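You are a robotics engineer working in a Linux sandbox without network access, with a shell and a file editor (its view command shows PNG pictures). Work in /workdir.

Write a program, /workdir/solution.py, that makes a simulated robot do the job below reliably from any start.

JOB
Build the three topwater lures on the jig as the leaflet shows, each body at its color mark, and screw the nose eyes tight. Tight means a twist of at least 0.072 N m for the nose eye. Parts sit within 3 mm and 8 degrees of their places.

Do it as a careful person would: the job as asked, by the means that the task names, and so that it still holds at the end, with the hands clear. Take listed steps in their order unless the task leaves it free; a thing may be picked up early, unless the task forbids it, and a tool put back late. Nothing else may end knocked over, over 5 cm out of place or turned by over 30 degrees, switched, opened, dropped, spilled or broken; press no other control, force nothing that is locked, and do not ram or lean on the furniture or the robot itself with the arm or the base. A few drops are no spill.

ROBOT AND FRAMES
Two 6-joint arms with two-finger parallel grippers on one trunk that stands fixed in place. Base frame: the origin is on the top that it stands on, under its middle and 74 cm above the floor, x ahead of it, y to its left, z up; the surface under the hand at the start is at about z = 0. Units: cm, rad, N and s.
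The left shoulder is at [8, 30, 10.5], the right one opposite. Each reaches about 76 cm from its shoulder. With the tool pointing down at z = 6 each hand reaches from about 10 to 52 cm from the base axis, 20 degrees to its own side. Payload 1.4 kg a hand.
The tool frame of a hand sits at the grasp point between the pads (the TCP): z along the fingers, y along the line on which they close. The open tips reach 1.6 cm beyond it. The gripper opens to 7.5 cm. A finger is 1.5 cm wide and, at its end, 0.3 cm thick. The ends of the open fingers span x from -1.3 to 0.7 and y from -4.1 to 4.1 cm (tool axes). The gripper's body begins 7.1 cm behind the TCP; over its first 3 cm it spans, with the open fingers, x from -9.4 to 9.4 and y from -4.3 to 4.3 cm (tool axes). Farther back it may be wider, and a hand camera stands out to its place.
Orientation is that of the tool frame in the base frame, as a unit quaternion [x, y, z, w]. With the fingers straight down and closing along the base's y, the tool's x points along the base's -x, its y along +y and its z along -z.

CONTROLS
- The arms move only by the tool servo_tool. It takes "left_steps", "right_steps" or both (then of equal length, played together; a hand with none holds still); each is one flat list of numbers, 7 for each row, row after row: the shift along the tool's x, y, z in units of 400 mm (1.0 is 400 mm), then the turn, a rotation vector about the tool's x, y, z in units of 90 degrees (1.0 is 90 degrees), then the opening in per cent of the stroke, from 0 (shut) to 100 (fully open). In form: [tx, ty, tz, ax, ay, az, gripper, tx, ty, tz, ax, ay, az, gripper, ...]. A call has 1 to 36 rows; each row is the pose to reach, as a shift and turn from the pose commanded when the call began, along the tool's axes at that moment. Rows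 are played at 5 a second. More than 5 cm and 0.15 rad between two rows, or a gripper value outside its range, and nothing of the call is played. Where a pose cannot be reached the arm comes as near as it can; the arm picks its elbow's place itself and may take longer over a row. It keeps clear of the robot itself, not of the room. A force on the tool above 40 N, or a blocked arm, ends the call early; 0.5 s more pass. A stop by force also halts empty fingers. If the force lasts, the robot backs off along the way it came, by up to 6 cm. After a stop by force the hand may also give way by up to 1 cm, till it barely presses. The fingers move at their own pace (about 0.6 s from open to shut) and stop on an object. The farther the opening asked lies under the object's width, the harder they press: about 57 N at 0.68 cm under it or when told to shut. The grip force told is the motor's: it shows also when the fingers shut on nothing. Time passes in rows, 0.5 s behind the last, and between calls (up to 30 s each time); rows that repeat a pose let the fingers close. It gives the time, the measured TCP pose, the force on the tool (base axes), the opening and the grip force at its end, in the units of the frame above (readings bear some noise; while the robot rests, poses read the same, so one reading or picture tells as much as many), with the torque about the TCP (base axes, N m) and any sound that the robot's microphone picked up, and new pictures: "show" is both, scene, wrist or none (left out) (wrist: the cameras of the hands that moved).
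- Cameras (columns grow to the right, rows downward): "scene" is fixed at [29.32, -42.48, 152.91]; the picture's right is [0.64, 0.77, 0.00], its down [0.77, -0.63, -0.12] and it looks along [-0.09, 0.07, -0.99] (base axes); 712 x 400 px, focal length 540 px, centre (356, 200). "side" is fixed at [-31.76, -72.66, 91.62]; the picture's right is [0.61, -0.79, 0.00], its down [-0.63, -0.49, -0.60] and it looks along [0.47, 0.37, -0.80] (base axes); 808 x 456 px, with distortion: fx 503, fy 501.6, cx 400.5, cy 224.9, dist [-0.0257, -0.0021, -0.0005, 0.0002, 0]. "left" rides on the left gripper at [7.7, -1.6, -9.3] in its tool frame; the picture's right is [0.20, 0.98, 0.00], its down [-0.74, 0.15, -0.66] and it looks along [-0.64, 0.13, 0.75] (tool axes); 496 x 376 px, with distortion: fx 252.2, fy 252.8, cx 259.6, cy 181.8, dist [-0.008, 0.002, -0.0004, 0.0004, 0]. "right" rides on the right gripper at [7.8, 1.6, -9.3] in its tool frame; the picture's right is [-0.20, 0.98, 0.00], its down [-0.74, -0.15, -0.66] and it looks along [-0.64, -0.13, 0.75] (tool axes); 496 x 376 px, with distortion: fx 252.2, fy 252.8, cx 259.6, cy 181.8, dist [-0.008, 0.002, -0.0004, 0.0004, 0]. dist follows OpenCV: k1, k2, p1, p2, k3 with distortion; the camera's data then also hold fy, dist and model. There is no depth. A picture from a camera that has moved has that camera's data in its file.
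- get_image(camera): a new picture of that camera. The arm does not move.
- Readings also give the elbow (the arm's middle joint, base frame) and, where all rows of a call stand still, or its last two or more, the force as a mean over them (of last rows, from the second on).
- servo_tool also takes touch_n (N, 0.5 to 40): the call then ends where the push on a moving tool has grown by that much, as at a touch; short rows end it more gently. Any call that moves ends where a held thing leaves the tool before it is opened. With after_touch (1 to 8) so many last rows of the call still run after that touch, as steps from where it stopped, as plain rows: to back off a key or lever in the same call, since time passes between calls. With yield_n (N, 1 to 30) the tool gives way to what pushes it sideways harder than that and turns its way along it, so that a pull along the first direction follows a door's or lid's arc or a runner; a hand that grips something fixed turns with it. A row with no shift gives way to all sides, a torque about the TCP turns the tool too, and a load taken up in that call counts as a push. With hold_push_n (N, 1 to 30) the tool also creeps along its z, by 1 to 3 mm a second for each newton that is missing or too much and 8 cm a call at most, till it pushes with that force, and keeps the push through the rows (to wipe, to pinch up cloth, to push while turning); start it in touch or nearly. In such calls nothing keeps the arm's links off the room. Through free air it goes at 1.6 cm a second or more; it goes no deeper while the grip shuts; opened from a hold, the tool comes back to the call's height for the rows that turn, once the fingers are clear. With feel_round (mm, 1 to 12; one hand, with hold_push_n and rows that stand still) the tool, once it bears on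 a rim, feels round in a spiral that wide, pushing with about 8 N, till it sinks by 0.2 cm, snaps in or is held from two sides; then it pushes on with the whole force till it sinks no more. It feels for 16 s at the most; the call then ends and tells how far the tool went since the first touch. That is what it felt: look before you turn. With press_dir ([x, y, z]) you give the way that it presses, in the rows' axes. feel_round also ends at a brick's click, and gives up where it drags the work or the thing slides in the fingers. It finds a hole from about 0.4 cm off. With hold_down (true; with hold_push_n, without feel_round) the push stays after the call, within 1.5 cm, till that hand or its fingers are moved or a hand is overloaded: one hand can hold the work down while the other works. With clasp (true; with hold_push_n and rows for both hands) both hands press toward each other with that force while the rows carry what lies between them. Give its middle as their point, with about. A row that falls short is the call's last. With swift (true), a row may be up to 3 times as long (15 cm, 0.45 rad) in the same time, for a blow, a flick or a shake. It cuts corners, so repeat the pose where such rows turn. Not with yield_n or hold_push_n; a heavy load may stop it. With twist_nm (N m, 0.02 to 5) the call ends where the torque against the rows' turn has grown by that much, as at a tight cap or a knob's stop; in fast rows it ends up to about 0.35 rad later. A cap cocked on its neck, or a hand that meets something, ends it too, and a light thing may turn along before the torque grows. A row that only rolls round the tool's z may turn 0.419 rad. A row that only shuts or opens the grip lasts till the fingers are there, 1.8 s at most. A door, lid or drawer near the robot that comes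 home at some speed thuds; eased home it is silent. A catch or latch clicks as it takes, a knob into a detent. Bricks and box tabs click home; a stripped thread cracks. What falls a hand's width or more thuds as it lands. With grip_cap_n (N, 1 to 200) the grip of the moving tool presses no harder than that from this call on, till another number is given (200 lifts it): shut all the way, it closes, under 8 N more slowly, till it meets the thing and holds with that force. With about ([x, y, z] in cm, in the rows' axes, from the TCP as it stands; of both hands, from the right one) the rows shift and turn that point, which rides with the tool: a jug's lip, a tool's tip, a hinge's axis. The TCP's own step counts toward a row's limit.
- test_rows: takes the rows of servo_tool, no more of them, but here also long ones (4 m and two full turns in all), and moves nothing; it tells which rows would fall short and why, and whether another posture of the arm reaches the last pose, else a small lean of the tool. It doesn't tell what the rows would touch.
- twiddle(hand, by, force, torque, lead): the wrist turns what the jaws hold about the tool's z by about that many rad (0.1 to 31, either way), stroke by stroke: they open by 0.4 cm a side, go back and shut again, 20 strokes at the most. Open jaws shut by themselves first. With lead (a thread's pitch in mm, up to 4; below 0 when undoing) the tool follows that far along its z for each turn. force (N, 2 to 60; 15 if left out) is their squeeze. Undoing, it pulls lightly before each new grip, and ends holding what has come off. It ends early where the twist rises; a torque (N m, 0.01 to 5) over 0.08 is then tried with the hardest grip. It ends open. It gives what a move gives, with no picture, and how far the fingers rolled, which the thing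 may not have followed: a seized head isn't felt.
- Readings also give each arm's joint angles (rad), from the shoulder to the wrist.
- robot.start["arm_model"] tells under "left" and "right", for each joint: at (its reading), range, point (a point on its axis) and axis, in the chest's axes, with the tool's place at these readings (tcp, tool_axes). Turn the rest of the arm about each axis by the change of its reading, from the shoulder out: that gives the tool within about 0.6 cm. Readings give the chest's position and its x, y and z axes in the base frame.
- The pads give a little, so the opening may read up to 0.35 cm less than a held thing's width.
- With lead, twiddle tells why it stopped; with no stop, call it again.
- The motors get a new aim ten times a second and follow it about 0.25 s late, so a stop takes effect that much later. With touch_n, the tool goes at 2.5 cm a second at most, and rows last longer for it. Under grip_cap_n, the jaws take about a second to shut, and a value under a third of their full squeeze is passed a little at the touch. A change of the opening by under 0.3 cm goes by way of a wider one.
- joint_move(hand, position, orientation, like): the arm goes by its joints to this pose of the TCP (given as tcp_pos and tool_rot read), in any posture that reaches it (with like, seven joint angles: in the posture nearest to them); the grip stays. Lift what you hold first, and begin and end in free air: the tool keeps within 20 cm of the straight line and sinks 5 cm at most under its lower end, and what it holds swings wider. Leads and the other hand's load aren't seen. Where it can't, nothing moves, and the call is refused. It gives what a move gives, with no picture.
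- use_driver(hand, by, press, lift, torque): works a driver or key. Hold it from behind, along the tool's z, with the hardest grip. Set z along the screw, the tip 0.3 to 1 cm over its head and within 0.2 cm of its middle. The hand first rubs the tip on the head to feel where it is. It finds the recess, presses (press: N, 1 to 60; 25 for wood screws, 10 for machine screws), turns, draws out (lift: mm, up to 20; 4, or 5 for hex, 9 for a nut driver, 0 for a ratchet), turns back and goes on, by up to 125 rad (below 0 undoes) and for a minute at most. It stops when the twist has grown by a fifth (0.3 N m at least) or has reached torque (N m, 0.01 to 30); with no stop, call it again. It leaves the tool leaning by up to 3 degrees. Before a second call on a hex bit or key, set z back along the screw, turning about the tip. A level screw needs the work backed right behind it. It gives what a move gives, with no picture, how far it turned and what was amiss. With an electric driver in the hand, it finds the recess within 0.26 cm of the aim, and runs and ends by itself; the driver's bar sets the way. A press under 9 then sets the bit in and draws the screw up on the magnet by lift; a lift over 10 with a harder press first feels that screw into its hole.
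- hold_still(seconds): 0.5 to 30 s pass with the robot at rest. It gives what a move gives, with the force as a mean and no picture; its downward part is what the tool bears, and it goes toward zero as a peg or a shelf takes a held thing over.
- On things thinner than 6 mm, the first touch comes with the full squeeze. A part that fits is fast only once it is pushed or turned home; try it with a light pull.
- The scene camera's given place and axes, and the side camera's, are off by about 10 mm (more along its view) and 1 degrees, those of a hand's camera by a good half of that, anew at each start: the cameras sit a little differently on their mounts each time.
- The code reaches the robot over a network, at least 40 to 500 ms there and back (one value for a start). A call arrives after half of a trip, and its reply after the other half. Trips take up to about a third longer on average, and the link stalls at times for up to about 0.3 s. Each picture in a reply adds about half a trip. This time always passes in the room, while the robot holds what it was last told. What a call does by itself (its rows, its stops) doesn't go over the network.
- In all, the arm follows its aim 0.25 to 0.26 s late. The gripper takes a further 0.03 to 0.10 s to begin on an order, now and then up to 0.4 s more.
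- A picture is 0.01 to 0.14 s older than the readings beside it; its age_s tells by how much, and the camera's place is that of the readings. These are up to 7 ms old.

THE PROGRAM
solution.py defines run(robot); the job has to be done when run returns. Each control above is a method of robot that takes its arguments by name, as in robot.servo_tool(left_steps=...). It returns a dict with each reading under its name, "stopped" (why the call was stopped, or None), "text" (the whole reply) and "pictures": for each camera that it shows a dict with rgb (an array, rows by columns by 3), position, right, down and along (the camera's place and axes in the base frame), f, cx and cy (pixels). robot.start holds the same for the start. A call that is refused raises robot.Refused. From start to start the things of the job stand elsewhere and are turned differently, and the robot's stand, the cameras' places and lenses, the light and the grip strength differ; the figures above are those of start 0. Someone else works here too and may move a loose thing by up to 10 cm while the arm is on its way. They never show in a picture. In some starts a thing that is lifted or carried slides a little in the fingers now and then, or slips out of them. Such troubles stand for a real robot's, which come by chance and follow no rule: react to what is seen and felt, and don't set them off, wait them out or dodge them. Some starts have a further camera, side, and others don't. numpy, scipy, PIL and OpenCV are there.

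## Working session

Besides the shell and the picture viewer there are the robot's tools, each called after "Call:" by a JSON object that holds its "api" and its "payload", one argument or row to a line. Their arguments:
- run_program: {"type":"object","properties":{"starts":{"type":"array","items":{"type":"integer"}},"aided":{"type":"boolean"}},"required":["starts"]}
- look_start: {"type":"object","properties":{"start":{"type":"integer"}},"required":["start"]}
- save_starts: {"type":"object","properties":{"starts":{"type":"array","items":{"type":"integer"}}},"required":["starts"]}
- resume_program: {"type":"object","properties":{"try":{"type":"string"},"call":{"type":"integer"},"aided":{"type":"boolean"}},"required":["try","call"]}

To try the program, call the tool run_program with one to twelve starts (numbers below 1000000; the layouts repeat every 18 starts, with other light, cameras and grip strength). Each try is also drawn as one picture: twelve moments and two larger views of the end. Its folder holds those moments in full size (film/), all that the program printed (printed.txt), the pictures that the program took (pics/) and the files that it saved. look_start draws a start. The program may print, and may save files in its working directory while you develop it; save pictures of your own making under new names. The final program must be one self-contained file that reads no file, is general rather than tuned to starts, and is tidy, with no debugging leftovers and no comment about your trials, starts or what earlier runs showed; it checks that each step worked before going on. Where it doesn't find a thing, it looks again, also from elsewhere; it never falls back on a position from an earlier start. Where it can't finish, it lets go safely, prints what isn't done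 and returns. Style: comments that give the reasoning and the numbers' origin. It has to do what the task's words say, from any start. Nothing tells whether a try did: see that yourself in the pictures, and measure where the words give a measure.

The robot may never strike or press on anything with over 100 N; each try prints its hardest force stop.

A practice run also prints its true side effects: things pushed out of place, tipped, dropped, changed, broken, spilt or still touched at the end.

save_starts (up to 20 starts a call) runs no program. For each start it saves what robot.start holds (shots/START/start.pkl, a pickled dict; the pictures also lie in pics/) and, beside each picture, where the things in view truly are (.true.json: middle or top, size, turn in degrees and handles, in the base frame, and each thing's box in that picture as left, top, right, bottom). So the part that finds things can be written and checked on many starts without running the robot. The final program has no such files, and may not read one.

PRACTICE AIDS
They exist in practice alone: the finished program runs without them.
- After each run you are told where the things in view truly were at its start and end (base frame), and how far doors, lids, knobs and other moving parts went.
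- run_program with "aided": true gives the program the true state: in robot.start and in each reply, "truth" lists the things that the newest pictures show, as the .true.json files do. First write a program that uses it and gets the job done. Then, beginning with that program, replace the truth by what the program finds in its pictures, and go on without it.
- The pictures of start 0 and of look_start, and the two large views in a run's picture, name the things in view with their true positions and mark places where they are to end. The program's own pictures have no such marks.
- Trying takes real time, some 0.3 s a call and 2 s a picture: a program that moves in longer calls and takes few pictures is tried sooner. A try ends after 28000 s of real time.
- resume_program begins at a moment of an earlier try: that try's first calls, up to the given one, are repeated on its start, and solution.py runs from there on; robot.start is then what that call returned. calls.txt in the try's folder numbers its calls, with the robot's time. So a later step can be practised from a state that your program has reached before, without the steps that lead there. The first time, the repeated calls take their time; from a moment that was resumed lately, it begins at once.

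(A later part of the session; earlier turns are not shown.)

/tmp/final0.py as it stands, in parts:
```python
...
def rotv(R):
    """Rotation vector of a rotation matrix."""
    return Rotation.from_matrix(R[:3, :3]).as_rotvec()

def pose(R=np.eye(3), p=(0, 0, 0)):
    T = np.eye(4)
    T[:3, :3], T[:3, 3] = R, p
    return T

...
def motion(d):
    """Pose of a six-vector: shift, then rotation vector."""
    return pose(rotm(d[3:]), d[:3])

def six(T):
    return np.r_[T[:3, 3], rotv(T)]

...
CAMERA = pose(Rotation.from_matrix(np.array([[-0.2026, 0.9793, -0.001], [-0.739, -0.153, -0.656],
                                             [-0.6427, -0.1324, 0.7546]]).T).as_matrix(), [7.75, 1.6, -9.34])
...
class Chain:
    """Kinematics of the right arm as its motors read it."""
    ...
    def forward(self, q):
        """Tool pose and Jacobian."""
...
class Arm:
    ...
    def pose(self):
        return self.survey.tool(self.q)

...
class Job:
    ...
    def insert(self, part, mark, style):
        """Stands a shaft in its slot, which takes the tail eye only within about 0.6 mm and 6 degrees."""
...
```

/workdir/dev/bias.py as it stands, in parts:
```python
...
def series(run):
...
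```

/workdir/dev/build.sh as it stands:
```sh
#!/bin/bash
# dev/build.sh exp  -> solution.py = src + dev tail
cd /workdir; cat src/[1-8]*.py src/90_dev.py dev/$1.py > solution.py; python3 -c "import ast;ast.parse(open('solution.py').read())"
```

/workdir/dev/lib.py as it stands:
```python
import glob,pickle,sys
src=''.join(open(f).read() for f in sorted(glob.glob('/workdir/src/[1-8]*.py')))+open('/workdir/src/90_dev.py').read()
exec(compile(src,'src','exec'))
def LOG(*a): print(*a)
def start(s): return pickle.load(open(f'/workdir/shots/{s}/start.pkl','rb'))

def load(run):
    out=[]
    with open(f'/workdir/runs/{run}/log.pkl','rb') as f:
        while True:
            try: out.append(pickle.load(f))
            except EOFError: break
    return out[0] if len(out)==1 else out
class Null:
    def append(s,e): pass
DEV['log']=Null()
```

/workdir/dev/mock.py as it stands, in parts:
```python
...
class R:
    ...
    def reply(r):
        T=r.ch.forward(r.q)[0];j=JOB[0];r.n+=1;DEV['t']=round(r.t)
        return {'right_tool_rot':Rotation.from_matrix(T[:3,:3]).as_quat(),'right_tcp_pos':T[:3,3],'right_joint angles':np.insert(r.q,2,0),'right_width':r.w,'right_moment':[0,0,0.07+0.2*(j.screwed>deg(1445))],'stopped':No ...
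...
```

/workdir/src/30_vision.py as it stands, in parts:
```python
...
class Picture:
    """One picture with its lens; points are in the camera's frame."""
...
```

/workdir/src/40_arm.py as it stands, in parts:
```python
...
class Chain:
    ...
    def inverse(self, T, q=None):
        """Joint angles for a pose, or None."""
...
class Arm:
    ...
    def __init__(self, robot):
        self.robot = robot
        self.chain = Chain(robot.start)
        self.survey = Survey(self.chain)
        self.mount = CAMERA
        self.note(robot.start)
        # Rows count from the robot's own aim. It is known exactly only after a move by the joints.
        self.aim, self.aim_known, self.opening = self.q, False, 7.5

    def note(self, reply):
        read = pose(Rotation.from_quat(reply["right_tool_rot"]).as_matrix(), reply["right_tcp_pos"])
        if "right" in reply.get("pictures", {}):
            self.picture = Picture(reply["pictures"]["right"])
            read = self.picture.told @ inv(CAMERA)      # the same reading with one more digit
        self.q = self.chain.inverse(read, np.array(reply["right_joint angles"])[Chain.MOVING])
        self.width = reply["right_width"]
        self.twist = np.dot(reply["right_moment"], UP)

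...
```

```bash
cd /workdir; cat > /tmp/b2.py <<'P'
import sys; sys.path.insert(0,'/workdir/dev')
from lib import *
from bias import series
run,lo,hi=sys.argv[1],int(sys.argv[2]),int(sys.argv[3])
st,o=series(run);ch=Chain(st)
last=None
for n,k,a,q,w,f in o:
    if lo<=n<=hi:
        print(n,k,'aim-q',((a-q)*1e3).round(1),'dq',((q-last)*1e3).round(1) if abs(q-last).max()<.1 else '-','tcp',ch.forward(q)[0][:3,3].round(2),w,f)
    last=q
P
dev/py /tmp/b2.py 032_start142 624 656; echo; dev/py /tmp/b2.py 032_start142 9 45
```

```text
624 open aim-q [  4.6   5.8   3.  -12.6   0.9   9.3] dq [ 2.1  4.   0.7 -2.7 -0.2 -0.7] tcp [ 15.93 -16.49   4.13] 2.77 [0.5, -0.6, 0.9]
625 move aim-q [  7.7  -3.    7.4 -10.1  12.6   0.5] dq - tcp [ 15.92 -16.54  10.28] 2.77 [2.0, 1.5, 2.3]
626 settle aim-q [ 3.9 -3.   2.  -2.   1.8 -1.2] dq - tcp [ 16.05 -16.49   6.15] 2.77 [-0.1, -0.4, 0.2]
627 move aim-q [ -0.4   6.6   9.7 -13.4   2.2  -3.5] dq [  2.4  17.7  57.1 -70.8  -0.4  -2.2] tcp [ 15.96 -16.58   4.46] 2.77 [-0.2, 0.1, 2.3]
628 move aim-q [  6.3   5.8   9.8 -14.7   3.6  11.3] dq [ -0.2   3.5   9.7 -17.3  -1.6  -0.2] tcp [ 15.98 -16.49   4.15] 2.77 [-0.6, -0.2, 1.0]
629 grip aim-q [-0.2 -2.9  2.3 -3.5 -1.6 -1.9] dq [ 0.2  2.9 -2.3  3.5  1.6  1.9] tcp [ 15.98 -16.53   4.17] 1.18 [0.8, 0.4, -0.1]
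630 open aim-q [  5.7   6.2   4.4 -13.5   1.4   7.9] dq [ 0.4  1.5  1.2 -2.8 -2.  -1.3] tcp [ 15.96 -16.49   4.11] 2.78 [0.1, -1.0, 0.2]
631 move aim-q [ -0.5  -4.8  13.6 -16.6   9.5  -9.9] dq - tcp [ 15.83 -16.48  10.41] 2.78 [2.4, 2.2, 2.0]
632 settle aim-q [ 2.9  1.6 -1.9 -1.1  3.6  3. ] dq - tcp [ 16.   -16.51   6.13] 2.78 [0.0, 0.0, -0.4]
633 move aim-q [ -3.   11.5   6.4 -12.    2.2  -4.8] dq [ -0.4  19.9  55.9 -71.6   1.6   2.3] tcp [ 15.98 -16.61   4.44] 2.78 [-1.5, 1.0, 2.7]
634 move aim-q [ -0.3   6.1  10.7 -16.    1.9   6.1] dq [  6.   12.9   2.  -13.2  -0.2   3.2] tcp [ 15.96 -16.4    4.17] 2.78 [0.3, 0.4, 2.5]
635 grip aim-q [-0.9  0.5  0.  -0.5  0.  -0.9] dq [ 0.9 -0.5 -0.   0.5 -0.   0.9] tcp [ 15.94 -16.4    4.18] 1.15 [-0.5, -3.4, 0.4]
636 open aim-q [  7.8   3.    4.1 -11.1   2.1   8.3] dq [-1.7  6.9  0.3 -5.4 -2.2 -1.7] tcp [ 15.97 -16.33   4.05] 2.79 [0.9, -0.8, 1.4]
637 move aim-q [ 6.3 -3.7 11.1 -9.3 13.1 -3. ] dq - tcp [ 15.96 -16.35  10.33] 2.79 [0.8, 1.3, 1.2]
638 settle aim-q [ 4.   2.6  0.1 -1.4  3.6  3.5] dq - tcp [ 16.05 -16.47   6.17] 2.79 [-0.1, 1.3, 1.1]
639 move aim-q [-1.6 14.1  4.7 -9.9  5.9 -2.4] dq [  0.5  15.9  60.8 -74.4   3.8   0.5] tcp [ 16.03 -16.63   4.43] 2.79 [0.4, -0.7, 2.2]
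640 move aim-q [ 1.6  9.6  6.2 -9.7 -4.3  9.8] dq [  4.   14.7   8.  -15.2  -4.8   1. ] tcp [ 15.91 -16.54   3.99] 2.79 [0.0, -0.7, 1.2]
641 move aim-q [ 0.3 -7.  -8.9 -9.4  8.1  8.6] dq [-5.7 -5.5 -3.9  3.6  2.6  4.4] tcp [ 16.04 -16.56   4.17] 2.79 [-0.6, -0.4, -2.4]
642 grip aim-q [-2.8  0.8 -1.8  1.1  0.  -2.8] dq [ 2.8 -0.8  1.8 -1.1 -0.   2.8] tcp [ 15.98 -16.56   4.14] 1.16 [1.0, 0.1, 0.5]
643 open aim-q [  4.3   7.1   3.6 -14.8   1.1   7. ] dq [ 0.9  3.3 -0.3 -1.2 -2.2  0.8] tcp [ 15.94 -16.52   4.09] 2.75 [0.9, 0.0, 1.1]
644 move aim-q [  1.9  -7.2   8.5 -11.6  11.8 -13. ] dq - tcp [ 15.86 -16.51  10.23] 2.75 [1.9, 2.3, 2.2]
645 settle aim-q [ 2.2  1.5  1.8 -4.2  4.   2.2] dq - tcp [ 16.   -16.47   6.2 ] 2.75 [0.2, 1.3, 0.8]
646 move aim-q [-2.   9.1  5.4 -8.3  4.4 -2.5] dq [ -4.   20.2  60.5 -78.    5.8  -1.2] tcp [ 16.11 -16.62   4.4 ] 2.75 [-1.7, 0.8, 1.6]
647 move aim-q [  6.9   7.4   4.4 -11.7  -3.9   7.6] dq [ -0.5   7.   10.5 -10.1  -6.7   3.8] tcp [ 15.94 -16.7    4.03] 2.75 [-0.9, -1.4, -0.1]
648 move aim-q [  7.   -2.9 -12.1 -10.9   3.8   2. ] dq [ 3.4 -6.9 -2.4 -4.2  7.3  3.6] tcp [ 16.09 -16.53   4.19] 2.75 [-0.9, -2.1, -2.7]
649 grip aim-q [ 0.6 -0.7 -0.6 -0.8  0.2  0.7] dq [-0.6  0.7  0.6  0.8 -0.2 -0.7] tcp [ 16.08 -16.57   4.17] 1.18 [-0.7, -0.7, -0.1]
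650 open aim-q [ -0.4   3.2   2.5 -12.   -1.3   1.5] dq [ 5.8  7.8  0.4 -4.3  1.5  5.7] tcp [ 16.02 -16.5    4.04] 2.75 [-0.2, -1.9, 0.9]
651 move aim-q [  2.7  -6.2   8.4 -13.2  12.1  -7.8] dq - tcp [ 15.94 -16.5   10.23] 2.75 [0.9, 2.5, 2.8]
652 settle aim-q [ 0.6  0.4 -1.8  0.1  3.4 -1.9] dq - tcp [ 16.04 -16.46   6.09] 2.75 [-0.3, 0.3, 0.1]
653 move aim-q [-0.9  9.5  4.8 -7.   8.5 -5. ] dq [ -2.2  17.7  59.1 -76.5   2.   -2.2] tcp [ 16.08 -16.55   4.35] 2.75 [-0.7, -0.5, 2.0]
654 move aim-q [  6.    8.1   8.4 -12.    6.8   7.3] dq [ 3.7  7.   6.  -7.2 -0.6  3.6] tcp [ 15.98 -16.57   4.1 ] 2.75 [1.2, -1.4, 2.4]
655 move aim-q [ 6.5 -9.1  4.5 -9.2  7.7  6. ] dq [ 2.  -0.4  0.2 -7.8  0.8 -0.6] tcp [ 16.05 -16.39   4.08] 2.75 [2.2, 0.3, -0.7]
656 grip aim-q [ 1.9 -0.1 -0.3 -1.5  2.2  1.9] dq [-1.9  0.1  0.3  1.5 -2.2 -1.9] tcp [ 16.03 -16.43   4.07] 1.15 [0.9, 0.6, 0.4]

9 move aim-q [  1.6  19.7 -23.3  19.6   5.3  -0.9] dq - tcp [ 41.44 -54.64  17.24] 2.4 [-5.0, 3.4, -4.0]
10 settle aim-q [ 0.1 -7.3  1.9 -1.8  1.1 -0.9] dq - tcp [ 41.38 -54.52   8.65] 2.4 [-1.3, -0.1, -0.1]
11 move aim-q [  7.8 -14.4   4.3  -4.1   5.   -4.4] dq [ -0.5  -3.7  34.  -31.   -3.3  -4. ] tcp [ 41.34 -54.47   7.94] 2.4 [-1.1, 1.1, -1.2]
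12 move aim-q [  4.5   9.5 -10.  -10.6   2.4   2.3] dq [ 6.8  0.4 -2.8 -5.3  7.   6.3] tcp [ 41.61 -54.41   8.01] 2.4 [-6.0, 3.5, -2.5]
13 move aim-q [ -0.9  12.1  -8.  -10.7  -4.8  -2.4] dq [-5.1 -1.   0.9 -2.  -5.3 -8.3] tcp [ 41.55 -54.57   8.03] 2.4 [-4.1, 2.8, -0.2]
14 move aim-q [ 2.3 13.1 -6.6 -6.5  4.1  1.3] dq [ 3.8  1.6 -2.8  0.5  6.1  9.3] tcp [ 41.64 -54.51   8.04] 2.4 [-1.8, 1.3, 0.5]
15 grip aim-q [ 1.2 -0.5  1.3 -1.7  2.1  0.9] dq [-1.2  0.5 -1.3  1.7 -2.1 -0.9] tcp [ 41.62 -54.52   8.05] 0.17 [-0.7, -0.7, -0.4]
16 move aim-q [  0.6  15.2 -22.4  19.2   0.7   0.5] dq [  0.8   6.5 -79.8  66.1   1.1   1. ] tcp [ 41.86 -54.66   9.82] 0.17 [-3.9, 2.5, -2.3]
17 move aim-q [ -3.1  -6.4   8.8 -14.1  -7.1   0. ] dq - tcp [ 25.39 -27.18  13.17] 0.18 [2.4, 1.2, 1.9]
18 settle aim-q [-0.1  0.1 -2.9 -1.8 -1.2  1.1] dq - tcp [ 25.3  -27.14  10.16] 0.18 [0.3, -1.0, 0.3]
19 move aim-q [  9.5  -7.3   7.6 -10.9   2.   11.1] dq [ -1.1  -3.4  17.5 -19.1  -3.1  -0.9] tcp [ 25.32 -27.11   9.78] 0.18 [2.8, -0.1, 1.2]
20 move aim-q [  5.4   8.4   4.9 -11.9   4.5   3.9] dq [ 4.1  4.2  0.4 -3.4  4.6  1.6] tcp [ 25.39 -27.09   9.7 ] 0.18 [-0.9, -2.4, 3.1]
21 move aim-q [ -5.2   2.1  11.3 -20.1  -8.   -2.8] dq [  0.3   8.1  20.8 -17.1  -2.5   5. ] tcp [ 25.26 -27.04   9.03] 0.18 [-0.1, -0.8, 1.8]
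22 move aim-q [ -5.1  11.6  24.3 -42.1  -3.8  -8.1] dq [ -1.4 -11.1  37.1 -36.9  -1.9  -3.6] tcp [ 25.19 -27.06   8.29] 0.18 [0.0, 2.0, 8.1]
23 open aim-q [ -5.3  11.    0.9 -14.    1.8  -5.6] dq [-3.7  1.2 -0.8  0.8 -3.3 -3.2] tcp [ 25.19 -27.09   8.29] 2.37 [-1.2, 1.3, 0.3]
24 move aim-q [ -7.8   8.8 -11.3  12.3 -13.3 -11.7] dq - tcp [ 25.54 -27.28  16.95] 2.37 [-1.3, 2.2, -3.2]
25 jump aim-q [ -7.8   8.8 -11.3  12.3 -13.3 -11.7] dq [0. 0. 0. 0. 0. 0.] tcp [ 25.54 -27.28  16.95] 2.37 [-1.9, 0.6, -2.5]
26 move aim-q [ -5.1   6.    8.6 -14.3 -13.3  -4.9] dq - tcp [ 45.72 -59.08  17.56] 2.37 [-1.6, 1.4, 0.1]
27 settle aim-q [-2.4 -3.5  0.9  3.  -5.9 -0.9] dq - tcp [ 46.14 -59.39   9.02] 2.37 [2.0, -1.1, 0.9]
28 move aim-q [ -2.6 -18.    7.1 -13.9  -8.3  -5.8] dq [ -5.4  -3.6  43.2 -20.7  -5.8  -0.8] tcp [ 45.63 -59.2    7.96] 2.37 [8.9, -7.4, 1.2]
29 move aim-q [  1.3 -17.6   4.5 -13.1 -10.2  -4.3] dq [  4.2  -0.1  -0.2 -17.9  -0.2  -3.2] tcp [ 46.08 -59.31   8.09] 2.37 [3.5, -2.4, 0.0]
30 move aim-q [ -2.1 -15.5   1.8  -5.5  -6.    6. ] dq [-3.7 -2.1  0.9  0.4 -6.   2. ] tcp [ 46.01 -59.35   8.17] 2.37 [4.9, -3.0, 0.3]
31 grip aim-q [-1.2 -1.5  0.9 -0.8 -1.6 -0.6] dq [ 1.2  1.5 -0.9  0.8  1.6  0.6] tcp [ 46.03 -59.32   8.12] 0.19 [-0.7, 1.3, -0.1]
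32 move aim-q [ -0.1  12.4 -22.3  18.4  -0.1   1.9] dq [  0.4  -3.2 -85.6  71.   -0.4  -0.7] tcp [ 46.28 -59.49  10.54] 0.19 [-4.3, 4.0, -3.2]
33 move aim-q [  5.7  -8.1   6.3 -12.4   5.9   6.2] dq - tcp [ 31.37 -33.22  13.11] 0.19 [1.9, -0.9, 0.8]
34 settle aim-q [-1.8  4.1 -1.  -8.2 -2.7 -2.9] dq - tcp [ 31.35 -33.1   10.27] 0.19 [0.0, -1.5, 0.2]
35 move aim-q [  0.7  -5.3   7.3 -16.   -3.4   0.2] dq [  1.7  -1.2  17.8 -19.1  -0.4  -2.2] tcp [ 31.35 -33.06   9.86] 0.19 [3.5, -0.9, 1.3]
36 move aim-q [ -1.4   9.8   4.3 -13.9  -4.6   1.5] dq [ -3.4   5.8   0.6 -11.7  -6.1  -1.7] tcp [ 31.6  -33.09   9.8 ] 0.19 [1.0, 0.7, 1.1]
37 move aim-q [  4.3   9.7  23.4 -15.6   9.5   2.3] dq [  1.2   4.7   7.5 -21.1   0.9   5.5] tcp [ 31.89 -33.09   9.61] 0.19 [0.2, -0.5, 4.7]
38 move aim-q [  4.5 -10.8  -9.4   4.1  12.5  -0.6] dq [ -1.2  -0.3 -10.4  29.7  -0.9 -10. ] tcp [ 31.47 -33.09   9.72] 0.19 [-3.0, 0.5, -3.9]
39 move aim-q [ 4.  -7.2  7.7 -6.2 10.4  6.6] dq [ 2.6 -6.1  3.7 -8.8  5.2  5.8] tcp [ 31.58 -33.1    9.81] 0.19 [3.3, -1.0, 0.8]
40 move aim-q [ 1.3  8.  -9.8  6.2 -6.7  3.5] dq [ 0.6  3.6 -1.5  4.6 -3.   1.2] tcp [ 31.52 -33.02   9.74] 0.19 [-4.0, -1.4, -3.3]
41 move aim-q [ -1.4   1.1  -5.3 -10.1  -6.1   2.9] dq [ 1.2  4.5 -1.6 -0.7  2.2 -1.6] tcp [ 31.57 -33.04   9.69] 0.19 [-2.6, 0.2, -2.4]
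42 move aim-q [ -1.8  -8.6  13.4 -13.9  -6.2   1.8] dq [ -4.   -1.2  19.7 -22.7  -1.3   0.7] tcp [ 31.58 -33.12   9.25] 0.19 [2.8, 0.1, 1.5]
43 move aim-q [  3.9   6.2  27.  -20.1  -2.5  -0.9] dq [  1.2   9.4  37.3 -52.9  -1.9   1.9] tcp [ 31.8  -33.08   8.22] 0.19 [0.1, -0.8, 6.4]
44 open aim-q [  0.8   2.1  -4.1 -12.2  -0.4   1.8] dq [-2.1 14.5 -2.5  0.7  0.1 -2.6] tcp [ 31.81 -33.15   7.95] 2.36 [-1.8, 1.6, -1.2]
45 move aim-q [  2.4   9.4 -11.5  10.2   8.1   5.3] dq - tcp [ 32.   -33.18  16.94] 2.36 [-3.9, -0.2, -2.4]
```

```bash
cd /workdir; cat > dev/mounts.py <<'P'
from lib import *
import os,json
def mount(r):
    read=pose(Rotation.from_quat(r["right_tool_rot"]).as_matrix(),r["right_tcp_pos"])
    return six(inv(CAMERA)@inv(read)@Picture(r['pictures']['right']).told)
rows=[]
for d in sorted(glob.glob('shots/*/start.pkl'),key=lambda s:int(s.split('/')[1])):
    s=int(d.split('/')[1]);r=start(s);m=mount(r);p=r['pictures']['right'];rows.append(np.r_[s,m,p['f'],p['cx'],p['cy']])
rows=np.array(rows);print(len(rows));print('sd',rows[:,1:].std(0),'max',abs(rows[:,1:7]).max(0))
for r in rows:
    if abs(r[1:4]).max()>.03 or abs(r[4:7]).max()>.003: print(r)
with open('runs/032_start142/log.pkl','rb') as f:
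    k=0
    while k<8:
        e=pickle.load(f)
        r=e[2] if e[0]=='start' else e[3] if e[0]=='servo_tool' else {}
        if 'right' in r.get('pictures',{}): print(e[1],mount(r));k+=1
P
dev/py dev/mounts.py; sed -n 1,45p src/30_vision.py
```

```text
138
sd [0.028 0.039 0.024 0.001 0.001 0.001 0.    0.    0.   ] max [0.061 0.239 0.15  0.004 0.003 0.003]
[  0.     -0.013  -0.042  -0.023  -0.001  -0.001  -0.001 252.2   259.6   181.8  ]
[  1.     -0.009  -0.007  -0.028   0.001   0.001   0.003 252.2   259.6   181.8  ]
[  3.     -0.056   0.015   0.036   0.001  -0.     -0.    252.2   259.6   181.8  ]
[  4.     -0.053   0.041   0.035   0.001  -0.     -0.001 252.2   259.6   181.8  ]
[  7.     -0.013   0.044   0.005   0.002   0.      0.001 252.2   259.6   181.8  ]
[  8.      0.052  -0.014   0.022  -0.002  -0.      0.    252.2   259.6   181.8  ]
[ 11.      0.027  -0.063  -0.018  -0.003  -0.     -0.001 252.2   259.6   181.8  ]
[ 12.     -0.019   0.056   0.021   0.002   0.001  -0.001 252.2   259.6   181.8  ]
[ 13.     -0.039   0.     -0.025  -0.002   0.001   0.    252.2   259.6   181.8  ]
[ 14.     -0.015  -0.012  -0.044   0.      0.001  -0.001 252.2   259.6   181.8  ]
[ 15.      0.046  -0.031  -0.004  -0.002  -0.002  -0.    252.2   259.6   181.8  ]
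[ 16.      0.013   0.038   0.044  -0.     -0.002  -0.002 252.2   259.6   181.8  ]
[ 18.     -0.036  -0.015  -0.001  -0.      0.     -0.002 252.2   259.6   181.8  ]
[ 19.      0.044   0.041   0.01   -0.001  -0.      0.001 252.2   259.6   181.8  ]
[ 20.      0.033   0.042   0.008  -0.      0.001   0.001 252.2   259.6   181.8  ]
[ 21.     -0.037  -0.028   0.001   0.      0.001   0.    252.2   259.6   181.8  ]
[ 22.      0.009  -0.047  -0.006  -0.001  -0.001   0.001 252.2   259.6   181.8  ]
[ 24.      0.044   0.004  -0.011  -0.001   0.      0.    252.2   259.6   181.8  ]
[ 25.     -0.011   0.045   0.019  -0.     -0.     -0.001 252.2   259.6   181.8  ]
[ 27.      0.042   0.039   0.017   0.001  -0.001  -0.001 252.2   259.6   181.8  ]
[ 28.      0.043   0.011   0.012  -0.001  -0.001   0.001 252.2   259.6   181.8  ]
[ 29.      0.025   0.036   0.006  -0.     -0.002  -0.001 252.2   259.6   181.8  ]
[ 30.     -0.013   0.037   0.012  -0.001   0.     -0.001 252.2   259.6   181.8  ]
[ 33.     -0.038   0.033  -0.024   0.002  -0.001   0.001 252.2   259.6   181.8  ]
[ 34.      0.04    0.006   0.055  -0.     -0.001  -0.001 252.2   259.6   181.8  ]
[ 36.      0.02    0.012  -0.004  -0.     -0.003  -0.    252.2   259.6   181.8  ]
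[ 37.      0.041  -0.024  -0.006   0.      0.      0.001 252.2   259.6   181.8  ]
[1000.       0.036   -0.029   -0.022   -0.      -0.001    0.001  252.2    259.6    181.8  ]
[1001.       0.021   -0.05    -0.001    0.001   -0.002   -0.001  252.2    259.6    181.8  ]
[1005.       0.035   -0.024   -0.024   -0.002   -0.001    0.001  252.2    259.6    181.8  ]
[1006.       0.043    0.016   -0.003   -0.      -0.001   -0.001  252.2    259.6    181.8  ]
[1007.      -0.009    0.023    0.027   -0.004   -0.001    0.     252.2    259.6    181.8  ]
[1009.      -0.061    0.016    0.01    -0.003    0.       0.001  252.2    259.6    181.8  ]
[1010.       0.011    0.038    0.004    0.001   -0.       0.001  252.2    259.6    181.8  ]
[1011.      -0.04     0.022   -0.01    -0.       0.      -0.001  252.2    259.6    181.8  ]
[1014.      -0.044    0.016    0.005   -0.002   -0.001   -0.002  252.2    259.6    181.8  ]
[1017.       0.038    0.031   -0.003   -0.       0.       0.001  252.2    259.6    181.8  ]
[1019.       0.046    0.001   -0.023    0.002   -0.001   -0.     252.2    259.6    181.8  ]
[1021.      -0.017    0.05     0.003    0.001    0.       0.001  252.2    259.6    181.8  ]
[1023.      -0.011    0.02    -0.034   -0.      -0.002   -0.001  252.2    259.6    181.8  ]
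[1024.      -0.002   -0.034   -0.019   -0.002   -0.002    0.     252.2    259.6    181.8  ]
[1027.       0.002    0.017    0.035   -0.001   -0.002   -0.     252.2    259.6    181.8  ]
[1028.      -0.018    0.03     0.023    0.001    0.      -0.001  252.2    259.6    181.8  ]
[1029.       0.005    0.034    0.007    0.001    0.001   -0.002  252.2    259.6    181.8  ]
[1030.      -0.039   -0.013   -0.03    -0.       0.       0.002  252.2    259.6    181.8  ]
[1032.       0.014   -0.058   -0.004   -0.002    0.       0.001  252.2    259.6    181.8  ]
[1033.      -0.034    0.04     0.002    0.      -0.001   -0.001  252.2    259.6    181.8  ]
[1034.      -0.012    0.011   -0.035    0.      -0.       0.001  252.2    259.6    181.8  ]
[1035.       0.011    0.043    0.007    0.      -0.001    0.     252.2    259.6    181.8  ]
[1037.      -0.014    0.043    0.011   -0.001   -0.001   -0.003  252.2    259.6    181.8  ]
[1038.      -0.028    0.032   -0.012    0.001   -0.001    0.     252.2    259.6    181.8  ]
[1039.       0.014    0.053    0.006   -0.002   -0.       0.001  252.2    259.6    181.8  ]
[1041.      -0.05     0.023    0.15     0.001   -0.001   -0.     252.2    259.6    181.8  ]
[1043.       0.046    0.028   -0.032   -0.001    0.       0.001  252.2    259.6    181.8  ]
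[1045.      -0.032   -0.087   -0.019   -0.003   -0.      -0.001  252.2    259.6    181.8  ]
[1046.       0.016   -0.043   -0.011    0.       0.       0.001  252.2    259.6    181.8  ]
[1047.      -0.06    -0.       0.024    0.001   -0.001    0.001  252.2    259.6    181.8  ]
[1049.      -0.027   -0.239   -0.034   -0.      -0.       0.001  252.2    259.6    181.8  ]
[1050.      -0.031   -0.014   -0.013    0.      -0.001    0.001  252.2    259.6    181.8  ]
[1056.       0.032    0.053    0.025   -0.001   -0.001    0.     252.2    259.6    181.8  ]
[1058.      -0.024    0.032   -0.014   -0.001    0.001   -0.001  252.2    259.6    181.8  ]
[1059.       0.021   -0.037   -0.036   -0.002   -0.001    0.     252.2    259.6    181.8  ]
[1062.       0.038    0.06    -0.004   -0.002   -0.001   -0.001  252.2    259.6    181.8  ]
[1063.       0.002    0.021    0.032   -0.002    0.001   -0.     252.2    259.6    181.8  ]
[1064.      -0.028    0.025    0.032   -0.001   -0.001   -0.001  252.2    259.6    181.8  ]
[1065.      -0.006    0.003   -0.032    0.001   -0.002   -0.     252.2    259.6    181.8  ]
[1066.       0.025   -0.039   -0.052   -0.       0.001   -0.001  252.2    259.6    181.8  ]
[1067.       0.04    -0.013   -0.023   -0.001   -0.002    0.001  252.2    259.6    181.8  ]
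[1068.      -0.041   -0.027    0.008   -0.003    0.       0.     252.2    259.6    181.8  ]
[1069.      -0.009    0.047    0.033    0.001   -0.001   -0.002  252.2    259.6    181.8  ]
[1071.      -0.042    0.036    0.001   -0.001   -0.       0.002  252.2    259.6    181.8  ]
[1073.       0.044   -0.019   -0.014   -0.      -0.001    0.001  252.2    259.6    181.8  ]
[1074.      -0.033    0.046    0.007    0.       0.001   -0.     252.2    259.6    181.8  ]
[1075.       0.016    0.047    0.027   -0.      -0.      -0.     252.2    259.6    181.8  ]
[1076.      -0.045    0.056    0.064    0.001   -0.001   -0.     252.2    259.6    181.8  ]
[1079.      -0.01    -0.035    0.017   -0.003    0.      -0.001  252.2    259.6    181.8  ]
[1080.      -0.018   -0.005    0.046   -0.       0.001   -0.002  252.2    259.6    181.8  ]
[1081.      -0.017    0.044    0.011   -0.002   -0.001   -0.001  252.2    259.6    181.8  ]
[1082.      -0.02     0.035    0.001   -0.001   -0.001    0.001  252.2    259.6    181.8  ]
[1083.      -0.05     0.02    -0.005   -0.      -0.003    0.     252.2    259.6    181.8  ]
[1085.      -0.003    0.045    0.034   -0.002    0.001    0.001  252.2    259.6    181.8  ]
[1088.      -0.023    0.031    0.024   -0.001   -0.001   -0.001  252.2    259.6    181.8  ]
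[1090.      -0.038    0.01     0.023   -0.001   -0.001    0.     252.2    259.6    181.8  ]
[1091.       0.018   -0.206    0.012    0.001   -0.001   -0.001  252.2    259.6    181.8  ]
[1092.      -0.053   -0.003   -0.008    0.001    0.      -0.     252.2    259.6    181.8  ]
[1093.       0.038    0.039    0.046    0.001    0.001    0.     252.2    259.6    181.8  ]
[1094.      -0.016    0.046    0.03    -0.      -0.001   -0.002  252.2    259.6    181.8  ]
[1098.       0.053    0.022    0.004   -0.001   -0.002   -0.001  252.2    259.6    181.8  ]
0 [-0.014  0.042  0.38  -0.001 -0.002  0.002]
4 [ 0.007  0.033  0.373 -0.001 -0.002  0.001]
5 [-0.021 -0.033  0.348 -0.002 -0.002 -0.   ]
6 [-0.014  0.036  0.382 -0.    -0.002  0.002]
9 [-0.017  0.03   0.373  0.    -0.002  0.   ]
10 [-0.046  0.042  0.396  0.    -0.001  0.001]
15 [-0.001 -0.006  0.379 -0.002 -0.001 -0.   ]
17 [-0.006  0.026  0.359 -0.001 -0.     0.001]

# ---------------------------------------------------------------- pictures

def contrast(step, tint):
    """Size of a step in RGB along a tint; where the tint is zero, any change of colour counts."""
    return np.where(tint.any(-1), (step * tint).sum(-1), norm(step, axis=-1))


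class Picture:
    """One picture with its lens; points are in the camera's frame."""

    def __init__(self, data):
        self.rgb = data["rgb"].astype(np.float32)
        self.gradients = {}
        self.focal = np.array([data["f"], data.get("fy", data["f"])])
        self.centre = np.array([data["cx"], data["cy"]])
        self.dist = np.array(data.get("dist", np.zeros(5)))
        axes = np.array([data["right"], data["down"], data["along"]]).T
        self.told = pose(Rotation.from_matrix(axes).as_matrix(), data["position"])

    def project(self, points):
        z = np.maximum(points[..., 2], 0.5)
        x, y, k = points[..., 0] / z, points[..., 1] / z, self.dist
        r = np.minimum(x * x + y * y, 4)
        g = 1 + k[0] * r + k[1] * r * r
        return self.centre + self.focal * np.stack([x * g + 2 * k[2] * x * y + k[3] * (r + 2 * x * x),
                                                    y * g + 2 * k[3] * x * y + k[2] * (r + 2 * y * y)], -1)

    def inside(self, uv, margin=3):
        return ((uv > margin) & (uv < np.array(self.rgb.shape[1::-1]) - 1 - margin)).all(-1)

    def sample(self, uv, image=None):
        uv = uv.astype(np.float32)
        return cv2.remap(self.rgb if image is None else image, uv[..., 0], uv[..., 1], cv2.INTER_LINEAR,
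                         borderMode=cv2.BORDER_REPLICATE)

    def normals(self, edges):
        """Pixels and outward pixel normals of edge samples."""
        uv = self.project(edges[:, 0])
        along = self.project(edges[:, 0] + 1e-3 * edges[:, 1]) - uv
        n = along[:, ::-1] * [-1, 1] / (norm(along, axis=1)[:, None] + 1e-12)
        return uv, n * np.sign(((self.project(edges[:, 0] + 1e-3 * edges[:, 2]) - uv) * n).sum(1))[:, None]

    def scan(self, uv, n, tints, reach):
        """Offset along n, within reach pixels, at which the tint drops most, and the size of that drop."""
```

```bash
cd /workdir; cat > dev/mounts2.py <<'P'
from lib import *
for run in sys.argv[1:]:
    M=[];P=[]
    with open(f'runs/{run}/log.pkl','rb') as f:
        while True:
            try:e=pickle.load(f)
            except EOFError:break
            r=e[2] if e[0]=='start' else e[3] if e[0]=='servo_tool' else {}
            if 'right' in r.get('pictures',{}):
                read=pose(Rotation.from_quat(r["right_tool_rot"]).as_matrix(),r["right_tcp_pos"]);told=Picture(r['pictures']['right']).told
                M.append(six(inv(read@CAMERA)@told));P.append((inv(read)@told@inv(CAMERA))[:3,3])
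    M=np.array(M);P=np.array(P)
    print(run,len(M),'mean',M.mean(0)[:3],(1e3*M.mean(0)[3:]).round(1),'sd',M.std(0)[:3],(1e3*M.std(0)[3:]).round(1),'| tcp mean',P.mean(0),'sd',P.std(0))
P
dev/py dev/mounts2.py 032_start142 $(cd runs; ls -d 020_* 023_* 022_*)
```

```text
032_start142 118 mean [-0.014  0.007  0.375] [-1.1 -1.5  0.4] sd [0.02  0.026 0.027] [0.8 0.9 0.8] | tcp mean [-0.25  -0.083  0.27 ] sd [0.029 0.017 0.019]
020_start56 111 mean [ 0.008 -0.012 -0.013] [-0.2 -0.7 -0.3] sd [0.033 0.018 0.019] [0.9 0.8 1. ] | tcp mean [ 0.015  0.002 -0.003] sd [0.023 0.035 0.015]
020_start57 112 mean [0.013 0.011 0.01 ] [-0.3 -1.9  1. ] sd [0.028 0.02  0.018] [0.8 1.  0.9] | tcp mean [-0.015 -0.014 -0.002] sd [0.019 0.024 0.017]
020_start58 111 mean [0.03  0.007 0.006] [-0.3 -1.3  0.5] sd [0.024 0.027 0.028] [1.  0.9 0.9] | tcp mean [-0.014  0.011 -0.003] sd [0.034 0.024 0.018]
020_start59 111 mean [ 0.003 -0.006 -0.011] [-1.1 -2.   1.2] sd [0.03  0.018 0.017] [1.  0.9 0.9] | tcp mean [ 0.005 -0.02  -0.013] sd [0.017 0.024 0.015]
020_start60 113 mean [-0.011  0.006  0.003] [-1.8 -0.1  0.8] sd [0.025 0.02  0.024] [2.  1.3 1.4] | tcp mean [-0.021 -0.017 -0.016] sd [0.018 0.027 0.026]
020_start61 111 mean [0.03  0.003 0.004] [-0.5 -0.8  1.4] sd [0.02  0.022 0.022] [1.4 0.9 0.9] | tcp mean [-0.014  0.018 -0.003] sd [0.036 0.021 0.016]
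020_start62 111 mean [-0.013 -0.     0.001] [-1.1  0.3 -1.3] sd [0.02  0.026 0.02 ] [0.8 0.8 0.8] | tcp mean [-0.008 -0.011 -0.008] sd [0.029 0.018 0.013]
020_start63 111 mean [-0.007 -0.001 -0.002] [-0.6 -0.6 -0.7] sd [0.023 0.021 0.023] [0.9 0.9 0.8] | tcp mean [-0.    -0.015 -0.006] sd [0.029 0.022 0.014]
020_start64 111 mean [ 0.015 -0.007 -0.017] [-0.6 -0.7  0.4] sd [0.033 0.021 0.019] [1.  0.8 0.9] | tcp mean [ 0.009  0.009 -0.013] sd [0.028 0.029 0.015]
020_start65 111 mean [-0.008  0.009  0.008] [-0.7 -1.1  0.1] sd [0.028 0.022 0.022] [0.7 0.9 0.8] | tcp mean [-0.014 -0.025 -0.006] sd [0.028 0.025 0.016]
020_start66 116 mean [ 0.031 -0.005 -0.003] [-0.7 -0.4 -1. ] sd [0.02  0.023 0.023] [0.8 0.8 0.8] | tcp mean [-0.006  0.025 -0.005] sd [0.026 0.017 0.016]
020_start70 111 mean [0.028 0.004 0.009] [-0.1  0.1 -0.3] sd [0.031 0.021 0.019] [1.1 0.9 0.9] | tcp mean [-0.016  0.027  0.003] sd [0.024 0.03  0.016]
022_start64 118 mean [ 0.013 -0.011 -0.016] [-0.6 -0.7  0.3] sd [0.03  0.021 0.019] [1.  0.9 0.8] | tcp mean [ 0.012  0.008 -0.01 ] sd [0.026 0.027 0.014]
022_start66 119 mean [ 0.028 -0.007 -0.003] [-0.7 -0.3 -1. ] sd [0.021 0.025 0.026] [0.9 0.9 0.8] | tcp mean [-0.005  0.025 -0.003] sd [0.027 0.017 0.018]
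022_start67 88 mean [-0.009 -0.289  0.009] [-0.8 -1.1 -0.5] sd [0.025 0.018 0.019] [0.9 0.8 1. ] | tcp mean [0.205 0.02  0.19 ] sd [0.025 0.024 0.016]
022_start70 118 mean [0.028 0.004 0.008] [ 0.   0.3 -0.4] sd [0.03  0.022 0.02 ] [1.2 0.8 0.9] | tcp mean [-0.014  0.029  0.003] sd [0.023 0.03  0.018]
022_start80 118 mean [0.025 0.013 0.008] [-0.  -1.5 -0.9] sd [0.024 0.021 0.024] [1.1 1.  0.9] | tcp mean [-0.016  0.003 -0.002] sd [0.019 0.02  0.019]
022_start85 116 mean [0.014 0.014 0.01 ] [ 0.3 -0.3 -1.1] sd [0.025 0.022 0.02 ] [1.2 1.  1.1] | tcp mean [-0.016  0.007  0.001] sd [0.017 0.018 0.018]
023_start106 119 mean [0.023 0.001 0.002] [-1.6 -0.7  0.4] sd [0.023 0.02  0.018] [1.  1.1 1.2] | tcp mean [-0.019  0.011 -0.011] sd [0.02  0.029 0.014]
023_start79 114 mean [-0.018  0.006 -0.   ] [-2.  -0.5  0.1] sd [0.021 0.024 0.025] [1.  1.3 1.3] | tcp mean [-0.017 -0.029 -0.02 ] sd [0.03  0.02  0.016]
023_start81 114 mean [-0.008 -0.003 -0.007] [-1.2 -0.6 -0.5] sd [0.027 0.022 0.023] [0.8 1.1 1. ] | tcp mean [-0.001 -0.016 -0.013] sd [0.025 0.022 0.017]
023_start82 115 mean [0.013 0.016 0.019] [-0.7  0.5 -1.6] sd [0.032 0.023 0.02 ] [0.9 0.9 0.8] | tcp mean [-0.034  0.012 -0.002] sd [0.022 0.033 0.017]
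023_start83 116 mean [-0.001 -0.013 -0.019] [ 0.3 -0.8 -0.7] sd [0.034 0.022 0.019] [1.1 1.1 1.2] | tcp mean [ 0.027 -0.005 -0.004] sd [0.026 0.043 0.016]
023_start84 117 mean [ 0.017 -0.009 -0.01 ] [-0.9  0.2 -0.7] sd [0.026 0.02  0.02 ] [0.8 0.8 0.8] | tcp mean [ 0.001  0.02  -0.009] sd [0.023 0.023 0.016]
023_start86 114 mean [-0.015  0.002 -0.003] [-0.8 -1.4 -0.3] sd [0.019 0.025 0.025] [1.1 0.8 0.8] | tcp mean [-0.    -0.034 -0.01 ] sd [0.036 0.02  0.016]
023_start87 122 mean [ 0.014 -0.178  0.019] [ 0.3 -0.8  0.6] sd [0.031 0.021 0.018] [1.  1.1 1.2] | tcp mean [0.121 0.029 0.134] sd [0.019 0.025 0.016]
023_start89 114 mean [0.016 0.018 0.018] [-1.  -1.2 -0.2] sd [0.035 0.024 0.019] [1.1 0.9 0.9] | tcp mean [-0.035 -0.007 -0.006] sd [0.025 0.037 0.016]
023_start90 114 mean [ 0.001 -0.01  -0.011] [-1.  -0.7 -0.7] sd [0.025 0.018 0.017] [1.  0.8 0.9] | tcp mean [ 0.007 -0.007 -0.009] sd [0.018 0.024 0.017]
023_start91 4 mean [-0.022  0.017  0.007] [ 0.1 -0.7  0. ] sd [0.014 0.011 0.019] [0.7 0.6 1. ] | tcp mean [-0.01  -0.033 -0.005] sd [0.018 0.012 0.013]
023_start92 116 mean [ 0.018 -0.014 -0.015] [-0.4 -1.5  0.5] sd [0.031 0.021 0.021] [0.8 1.  0.8] | tcp mean [ 0.017  0.003 -0.006] sd [0.028 0.031 0.016]
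```

```bash
cd /workdir; dev/py dev/mounts2.py 030_start124 030_start106 $(cd runs; ls -d 019_* 018_* 017_*) | cut -c1-75; python3 - <<'P'
p='/workdir/src/40_arm.py'; s=open(p).read()
old='''            self.picture = Picture(reply["pictures"]["right"])
            read = self.picture.told @ inv(CAMERA)      # the same reading with one more digit
'''
new='''            # The camera's place is the same reading with one more digit. The mount that it is reckoned with may
            # differ from the nominal one by some millimetres; the mean over all pictures gives that free of noise.
            self.picture = Picture(reply["pictures"]["right"])
            self.told.append(six(inv(read @ CAMERA) @ self.picture.told))
            read = self.picture.told @ inv(CAMERA @ motion(np.mean(self.told, 0)))
'''
assert old in s; s=s.replace(old,new)
old='''        self.mount = CAMERA
'''
new='''        self.mount, self.told = CAMERA, []      # how the camera truly sits, and how each picture tells it
'''
assert old in s; s=s.replace(old,new)
open(p,'w').write(s)
P
grep -n "CAMERA\|\.told" src/*.py
```

```text
030_start124 62 mean [ 0.037 -0.008 -0.015] [-0.6  0.1  0.4] sd [0.017 0.01
030_start106 61 mean [ 0.031 -0.001 -0.01 ] [-1.2 -0.6  1.2] sd [0.019 0.01
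017_start18 96 mean [-0.011 -0.008 -0.008] [-0.8 -0.2 -0.9] sd [0.031 0.022
017_start19 112 mean [0.026 0.007 0.009] [-0.6 -1.   0.5] sd [0.025 0.021 0
017_start20 125 mean [0.024 0.002 0.002] [-0.8  0.3  0.4] sd [0.022 0.022 0
017_start21 54 mean [-0.009  0.     0.001] [-0.3 -0.8 -0.2] sd [0.021 0.023
017_start22 63 mean [ 0.001 -0.013 -0.019] [-0.6 -1.5  0.2] sd [0.032 0.024
017_start23 59 mean [-0.015  0.007  0.004] [-0.4 -0.  -0.5] sd [0.023 0.021
017_start24 31 mean [ 0.024 -0.01  -0.009] [-1.   0.1  0.2] sd [0.029 0.019
017_start25 92 mean [0.01  0.013 0.014] [-0.9 -1.1 -0. ] sd [0.026 0.02  0.
017_start26 94 mean [0.006 0.013 0.014] [-1.2 -1.8  1.5] sd [0.031 0.018 0.
017_start32 56 mean [ 0.006 -0.011 -0.009] [-1.6 -0.2 -1.3] sd [0.027 0.018
017_start34 3 mean [0.026 0.001 0.059] [-0.4 -0.3 -0.9] sd [0.016 0.005 0.0
017_start35 95 mean [ 0.002 -0.006 -0.012] [-1.1  0.2  0.1] sd [0.025 0.018
018_start27 104 mean [ 0.025 -0.004  0.001] [-0.6 -0.4 -0.7] sd [0.022 0.02
018_start28 108 mean [0.023 0.001 0.003] [-0.4 -0.5 -0.4] sd [0.02  0.021 0
018_start29 109 mean [0.028 0.005 0.006] [-0.9 -1.3 -0.1] sd [0.023 0.027 0
018_start30 108 mean [-0.001  0.01   0.009] [-0.8 -0.3 -0.8] sd [0.025 0.01
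018_start31 109 mean [-0.005  0.008  0.01 ] [-1.1 -1.6  1.3] sd [0.027 0.02
018_start33 108 mean [-0.011 -0.    -0.003] [ 0.  -1.5  0.7] sd [0.02  0.02
018_start34 108 mean [0.021 0.007 0.072] [-0.4 -0.4 -0.6] sd [0.027 0.02  0
018_start39 122 mean [-0.005 -0.009 -0.016] [-0.8 -0.5 -0. ] sd [0.03  0.02
018_start40 88 mean [-0.01  -0.004 -0.013] [-0.6 -0.1 -1.4] sd [0.026 0.023
018_start41 108 mean [-0.    -0.011 -0.015] [-0.2 -0.2 -1. ] sd [0.032 0.02
018_start42 129 mean [ 0.019 -0.012 -0.013] [-0.9 -0.7 -0.4] sd [0.03  0.02
018_start43 109 mean [ 0.015 -0.012 -0.013] [-0.5 -0.3 -0.9] sd [0.029 0.01
019_start44 132 mean [0.021 0.013 0.012] [-0.4 -0.8 -0.7] sd [0.023 0.021 0
019_start45 128 mean [ 0.005 -0.01  -0.009] [-0.4 -1.5 -0. ] sd [0.029 0.02
019_start46 132 mean [0.017 0.01  0.011] [-0.7  0.5 -0.5] sd [0.03  0.024 0
019_start47 124 mean [ 0.022 -0.005 -0.004] [-0.1 -0.4  0.9] sd [0.026 0.02
019_start48 27 mean [-0.023  0.004 -0.009] [-0.5 -1.2  0.7] sd [0.022 0.018
019_start49 152 mean [ 0.015 -0.01  -0.015] [-0.1  0.  -0.3] sd [0.029 0.01
019_start50 136 mean [0.005 0.016 0.016] [-0.7  0.8 -0.5] sd [0.03  0.02  0
019_start51 137 mean [ 0.006 -0.011 -0.015] [-1.5 -0.4  1.1] sd [0.026 0.01
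019_start52 120 mean [ 0.027 -0.009 -0.012] [-0.4 -1.2  1.4] sd [0.023 0.02
019_start53 27 mean [-0.02   0.012  0.007] [-1.4 -1.8  0.1] sd [0.023 0.022
019_start54 140 mean [-0.012  0.001 -0.004] [-0.6 -1.3  0.6] sd [0.019 0.02
019_start55 42 mean [ 0.01  -0.024 -0.019] [-1.4 -1.2  0.3] sd [0.017 0.019
src/20_models.py:100:CAMERA = pose(Rotation.from_matrix(np.array([[-0.2026, 0.9793, -0.001], [-0.739, -0.153, -0.656],
src/30_vision.py:19:        self.told = pose(Rotation.from_matrix(axes).as_matrix(), data["position"])
src/35_scene.py:10:    uv = picture.project(apply(inv(picture.told), np.stack([x, y, 0 * x + BLOCKS[name][2]], -1)))
src/35_scene.py:34:            edges, tints = block_edges(name, apply(inv(T), picture.told[:3, 3]), parts)
src/35_scene.py:35:            n = picture.normals(turned(edges, inv(picture.told) @ T))[1]
src/35_scene.py:36:            uv = picture.project(apply(inv(picture.told), apply(T, edges[:, 0]) + nudges))
src/40_arm.py:154:        self.mount, self.told = CAMERA, []      # how the camera truly sits, and how each picture tells it
src/40_arm.py:165:            self.told.append(six(inv(read @ CAMERA) @ self.picture.told))
src/40_arm.py:166:            read = self.picture.told @ inv(CAMERA @ motion(np.mean(self.told, 0)))
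src/50_sight.py:14:        edges = finger_edges(arm.width, CAMERA[1, 3])
src/50_sight.py:16:        seen = turned(edges, inv(CAMERA))
src/50_sight.py:29:        fit = fit_edges(picture, model, lambda d: inv(CAMERA @ motion(d)), prior, (6, 4, 3, 2, 2),
src/50_sight.py:32:        arm.mount = CAMERA @ motion(fit.d)
src/60_plan.py:46:            room = min(room, (norm(apply(T, CAMERA[:3, 3]) - shoulder) - 7.6) / 10)
```

```bash
cd /workdir; cat > dev/mounts3.py <<'P'
from lib import *
for run in sys.argv[1:]:
    R=[];D=[];Q=[];W=[]
    with open(f'runs/{run}/log.pkl','rb') as f:
        while True:
            try:e=pickle.load(f)
            except EOFError:break
            r=e[2] if e[0]=='start' else e[3] if e[0]=='servo_tool' else {}
            if 'right' in r.get('pictures',{}):
                read=pose(Rotation.from_quat(r["right_tool_rot"]).as_matrix(),r["right_tcp_pos"]);T=Picture(r['pictures']['right']).told@inv(CAMERA)
                R.append(T[:3,:3]);D.append(T[:3,3]-read[:3,3]);W.append(rotv(T@inv(read)))
    R=np.array(R);D=np.array(D);W=np.array(W)
    A=np.concatenate([R,np.tile(np.eye(3),(len(R),1,1))],2).reshape(-1,6)
    out=[]
    for Y in (D,W*1e3):
        x=np.linalg.lstsq(np.r_[A,.3*np.eye(6)],np.r_[Y.ravel(),np.zeros(6)],rcond=None)[0]
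        out.append(f"tool {x[:3].round(3)} base {x[3:].round(3)} rest {(Y-(A@x).reshape(-1,3)).std(0).round(3)}")
    print(run,*out,sep='\n    ')
P
dev/py dev/mounts3.py 032_start142 020_start56 020_start57 020_start58 020_start60 023_start83
```

```text
032_start142
    tool [-0.246 -0.067  0.263] base [ 0.022 -0.025 -0.003] rest [0.016 0.015 0.016]
    tool [ 1.02  -0.646  0.791] base [ 0.392 -0.278 -0.412] rest [0.802 0.717 0.879]
020_start56
    tool [-0.008 -0.004  0.003] base [-0.035  0.025  0.003] rest [0.016 0.015 0.015]
    tool [ 0.785 -0.511 -0.081] base [ 0.4    0.657 -0.301] rest [0.812 0.815 0.755]
020_start57
    tool [-0.001 -0.022  0.006] base [0.024 0.004 0.011] rest [0.016 0.016 0.017]
    tool [ 0.948 -0.587  0.529] base [ 0.966  0.529 -1.418] rest [0.718 0.738 0.816]
020_start58
    tool [-0.004 -0.008 -0.001] base [0.032 0.026 0.005] rest [0.016 0.014 0.017]
    tool [ 0.913 -0.559  0.586] base [ 0.842  0.524 -0.559] rest [0.773 0.81  0.764]
020_start60
    tool [-0.005 -0.006 -0.006] base [ 0.017 -0.027  0.011] rest [0.014 0.016 0.024]
    tool [ 0.721 -0.568  0.212] base [ 0.715 -2.785 -0.39 ] rest [0.808 0.774 0.776]
023_start83
    tool [-0.005  0.002  0.008] base [-0.057  0.01   0.009] rest [0.012 0.014 0.017]
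    tool [ 0.666 -0.534 -0.257] base [ 0.225  1.805 -0.26 ] rest [0.808 0.71  0.778]
```

```bash
cd /workdir; python3 - <<'P'
p='/workdir/src/40_arm.py'; s=open(p).read()
a=s.index('    def note(self, reply):'); b=s.index('        self.width = reply["right_width"]')
s=s[:a]+'''    def note(self, reply):
        # Only the tool's reading is used: the hand camera's told place does not agree with it to the millimetre.
        if "right" in reply.get("pictures", {}):
            self.picture = Picture(reply["pictures"]["right"])
        read = pose(Rotation.from_quat(reply["right_tool_rot"]).as_matrix(), reply["right_tcp_pos"])
        self.q = self.chain.inverse(read, np.array(reply["right_joint angles"])[Chain.MOVING])
'''+s[b:]
old='''        self.mount, self.told = CAMERA, []      # how the camera truly sits, and how each picture tells it
'''
s=s.replace(old,'''        self.mount = CAMERA
''')
open(p,'w').write(s)
P
sed -n 145,175p src/40_arm.py; dev/build.sh full
```

```text
    """The right arm with its camera. It is moved in motor angles, so that each joint's friction can be allowed for."""
    # From the readings of slow moves (rad): a joint can rest up to PLAY from its aim, and trails it by LAG.
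    PLAY = np.array([0.006, 0.018, 0.02, 0.014, 0.013, 0.012])
    LAG = np.array([0.0035, 0.008, 0.0095, 0.0085, 0.0075, 0.0065])

    def __init__(self, robot):
        self.robot = robot
        self.chain = Chain(robot.start)
        self.survey = Survey(self.chain)
        self.mount = CAMERA
        self.note(robot.start)
        # Rows count from the robot's own aim. It is known exactly only after a move by the joints.
        self.aim, self.aim_known, self.opening = self.q, False, 7.5

    def note(self, reply):
        # Only the tool's reading is used: the hand camera's told place does not agree with it to the millimetre.
        if "right" in reply.get("pictures", {}):
            self.picture = Picture(reply["pictures"]["right"])
        read = pose(Rotation.from_quat(reply["right_tool_rot"]).as_matrix(), reply["right_tcp_pos"])
        self.q = self.chain.inverse(read, np.array(reply["right_joint angles"])[Chain.MOVING])
        self.width = reply["right_width"]
        self.twist = np.dot(reply["right_moment"], UP)

    @property
    def pose(self):
        return self.survey.tool(self.q)

    def call(self, control, **arguments):
        try:
            reply = control(**arguments)
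        except self.robot.Refused as refusal:
```

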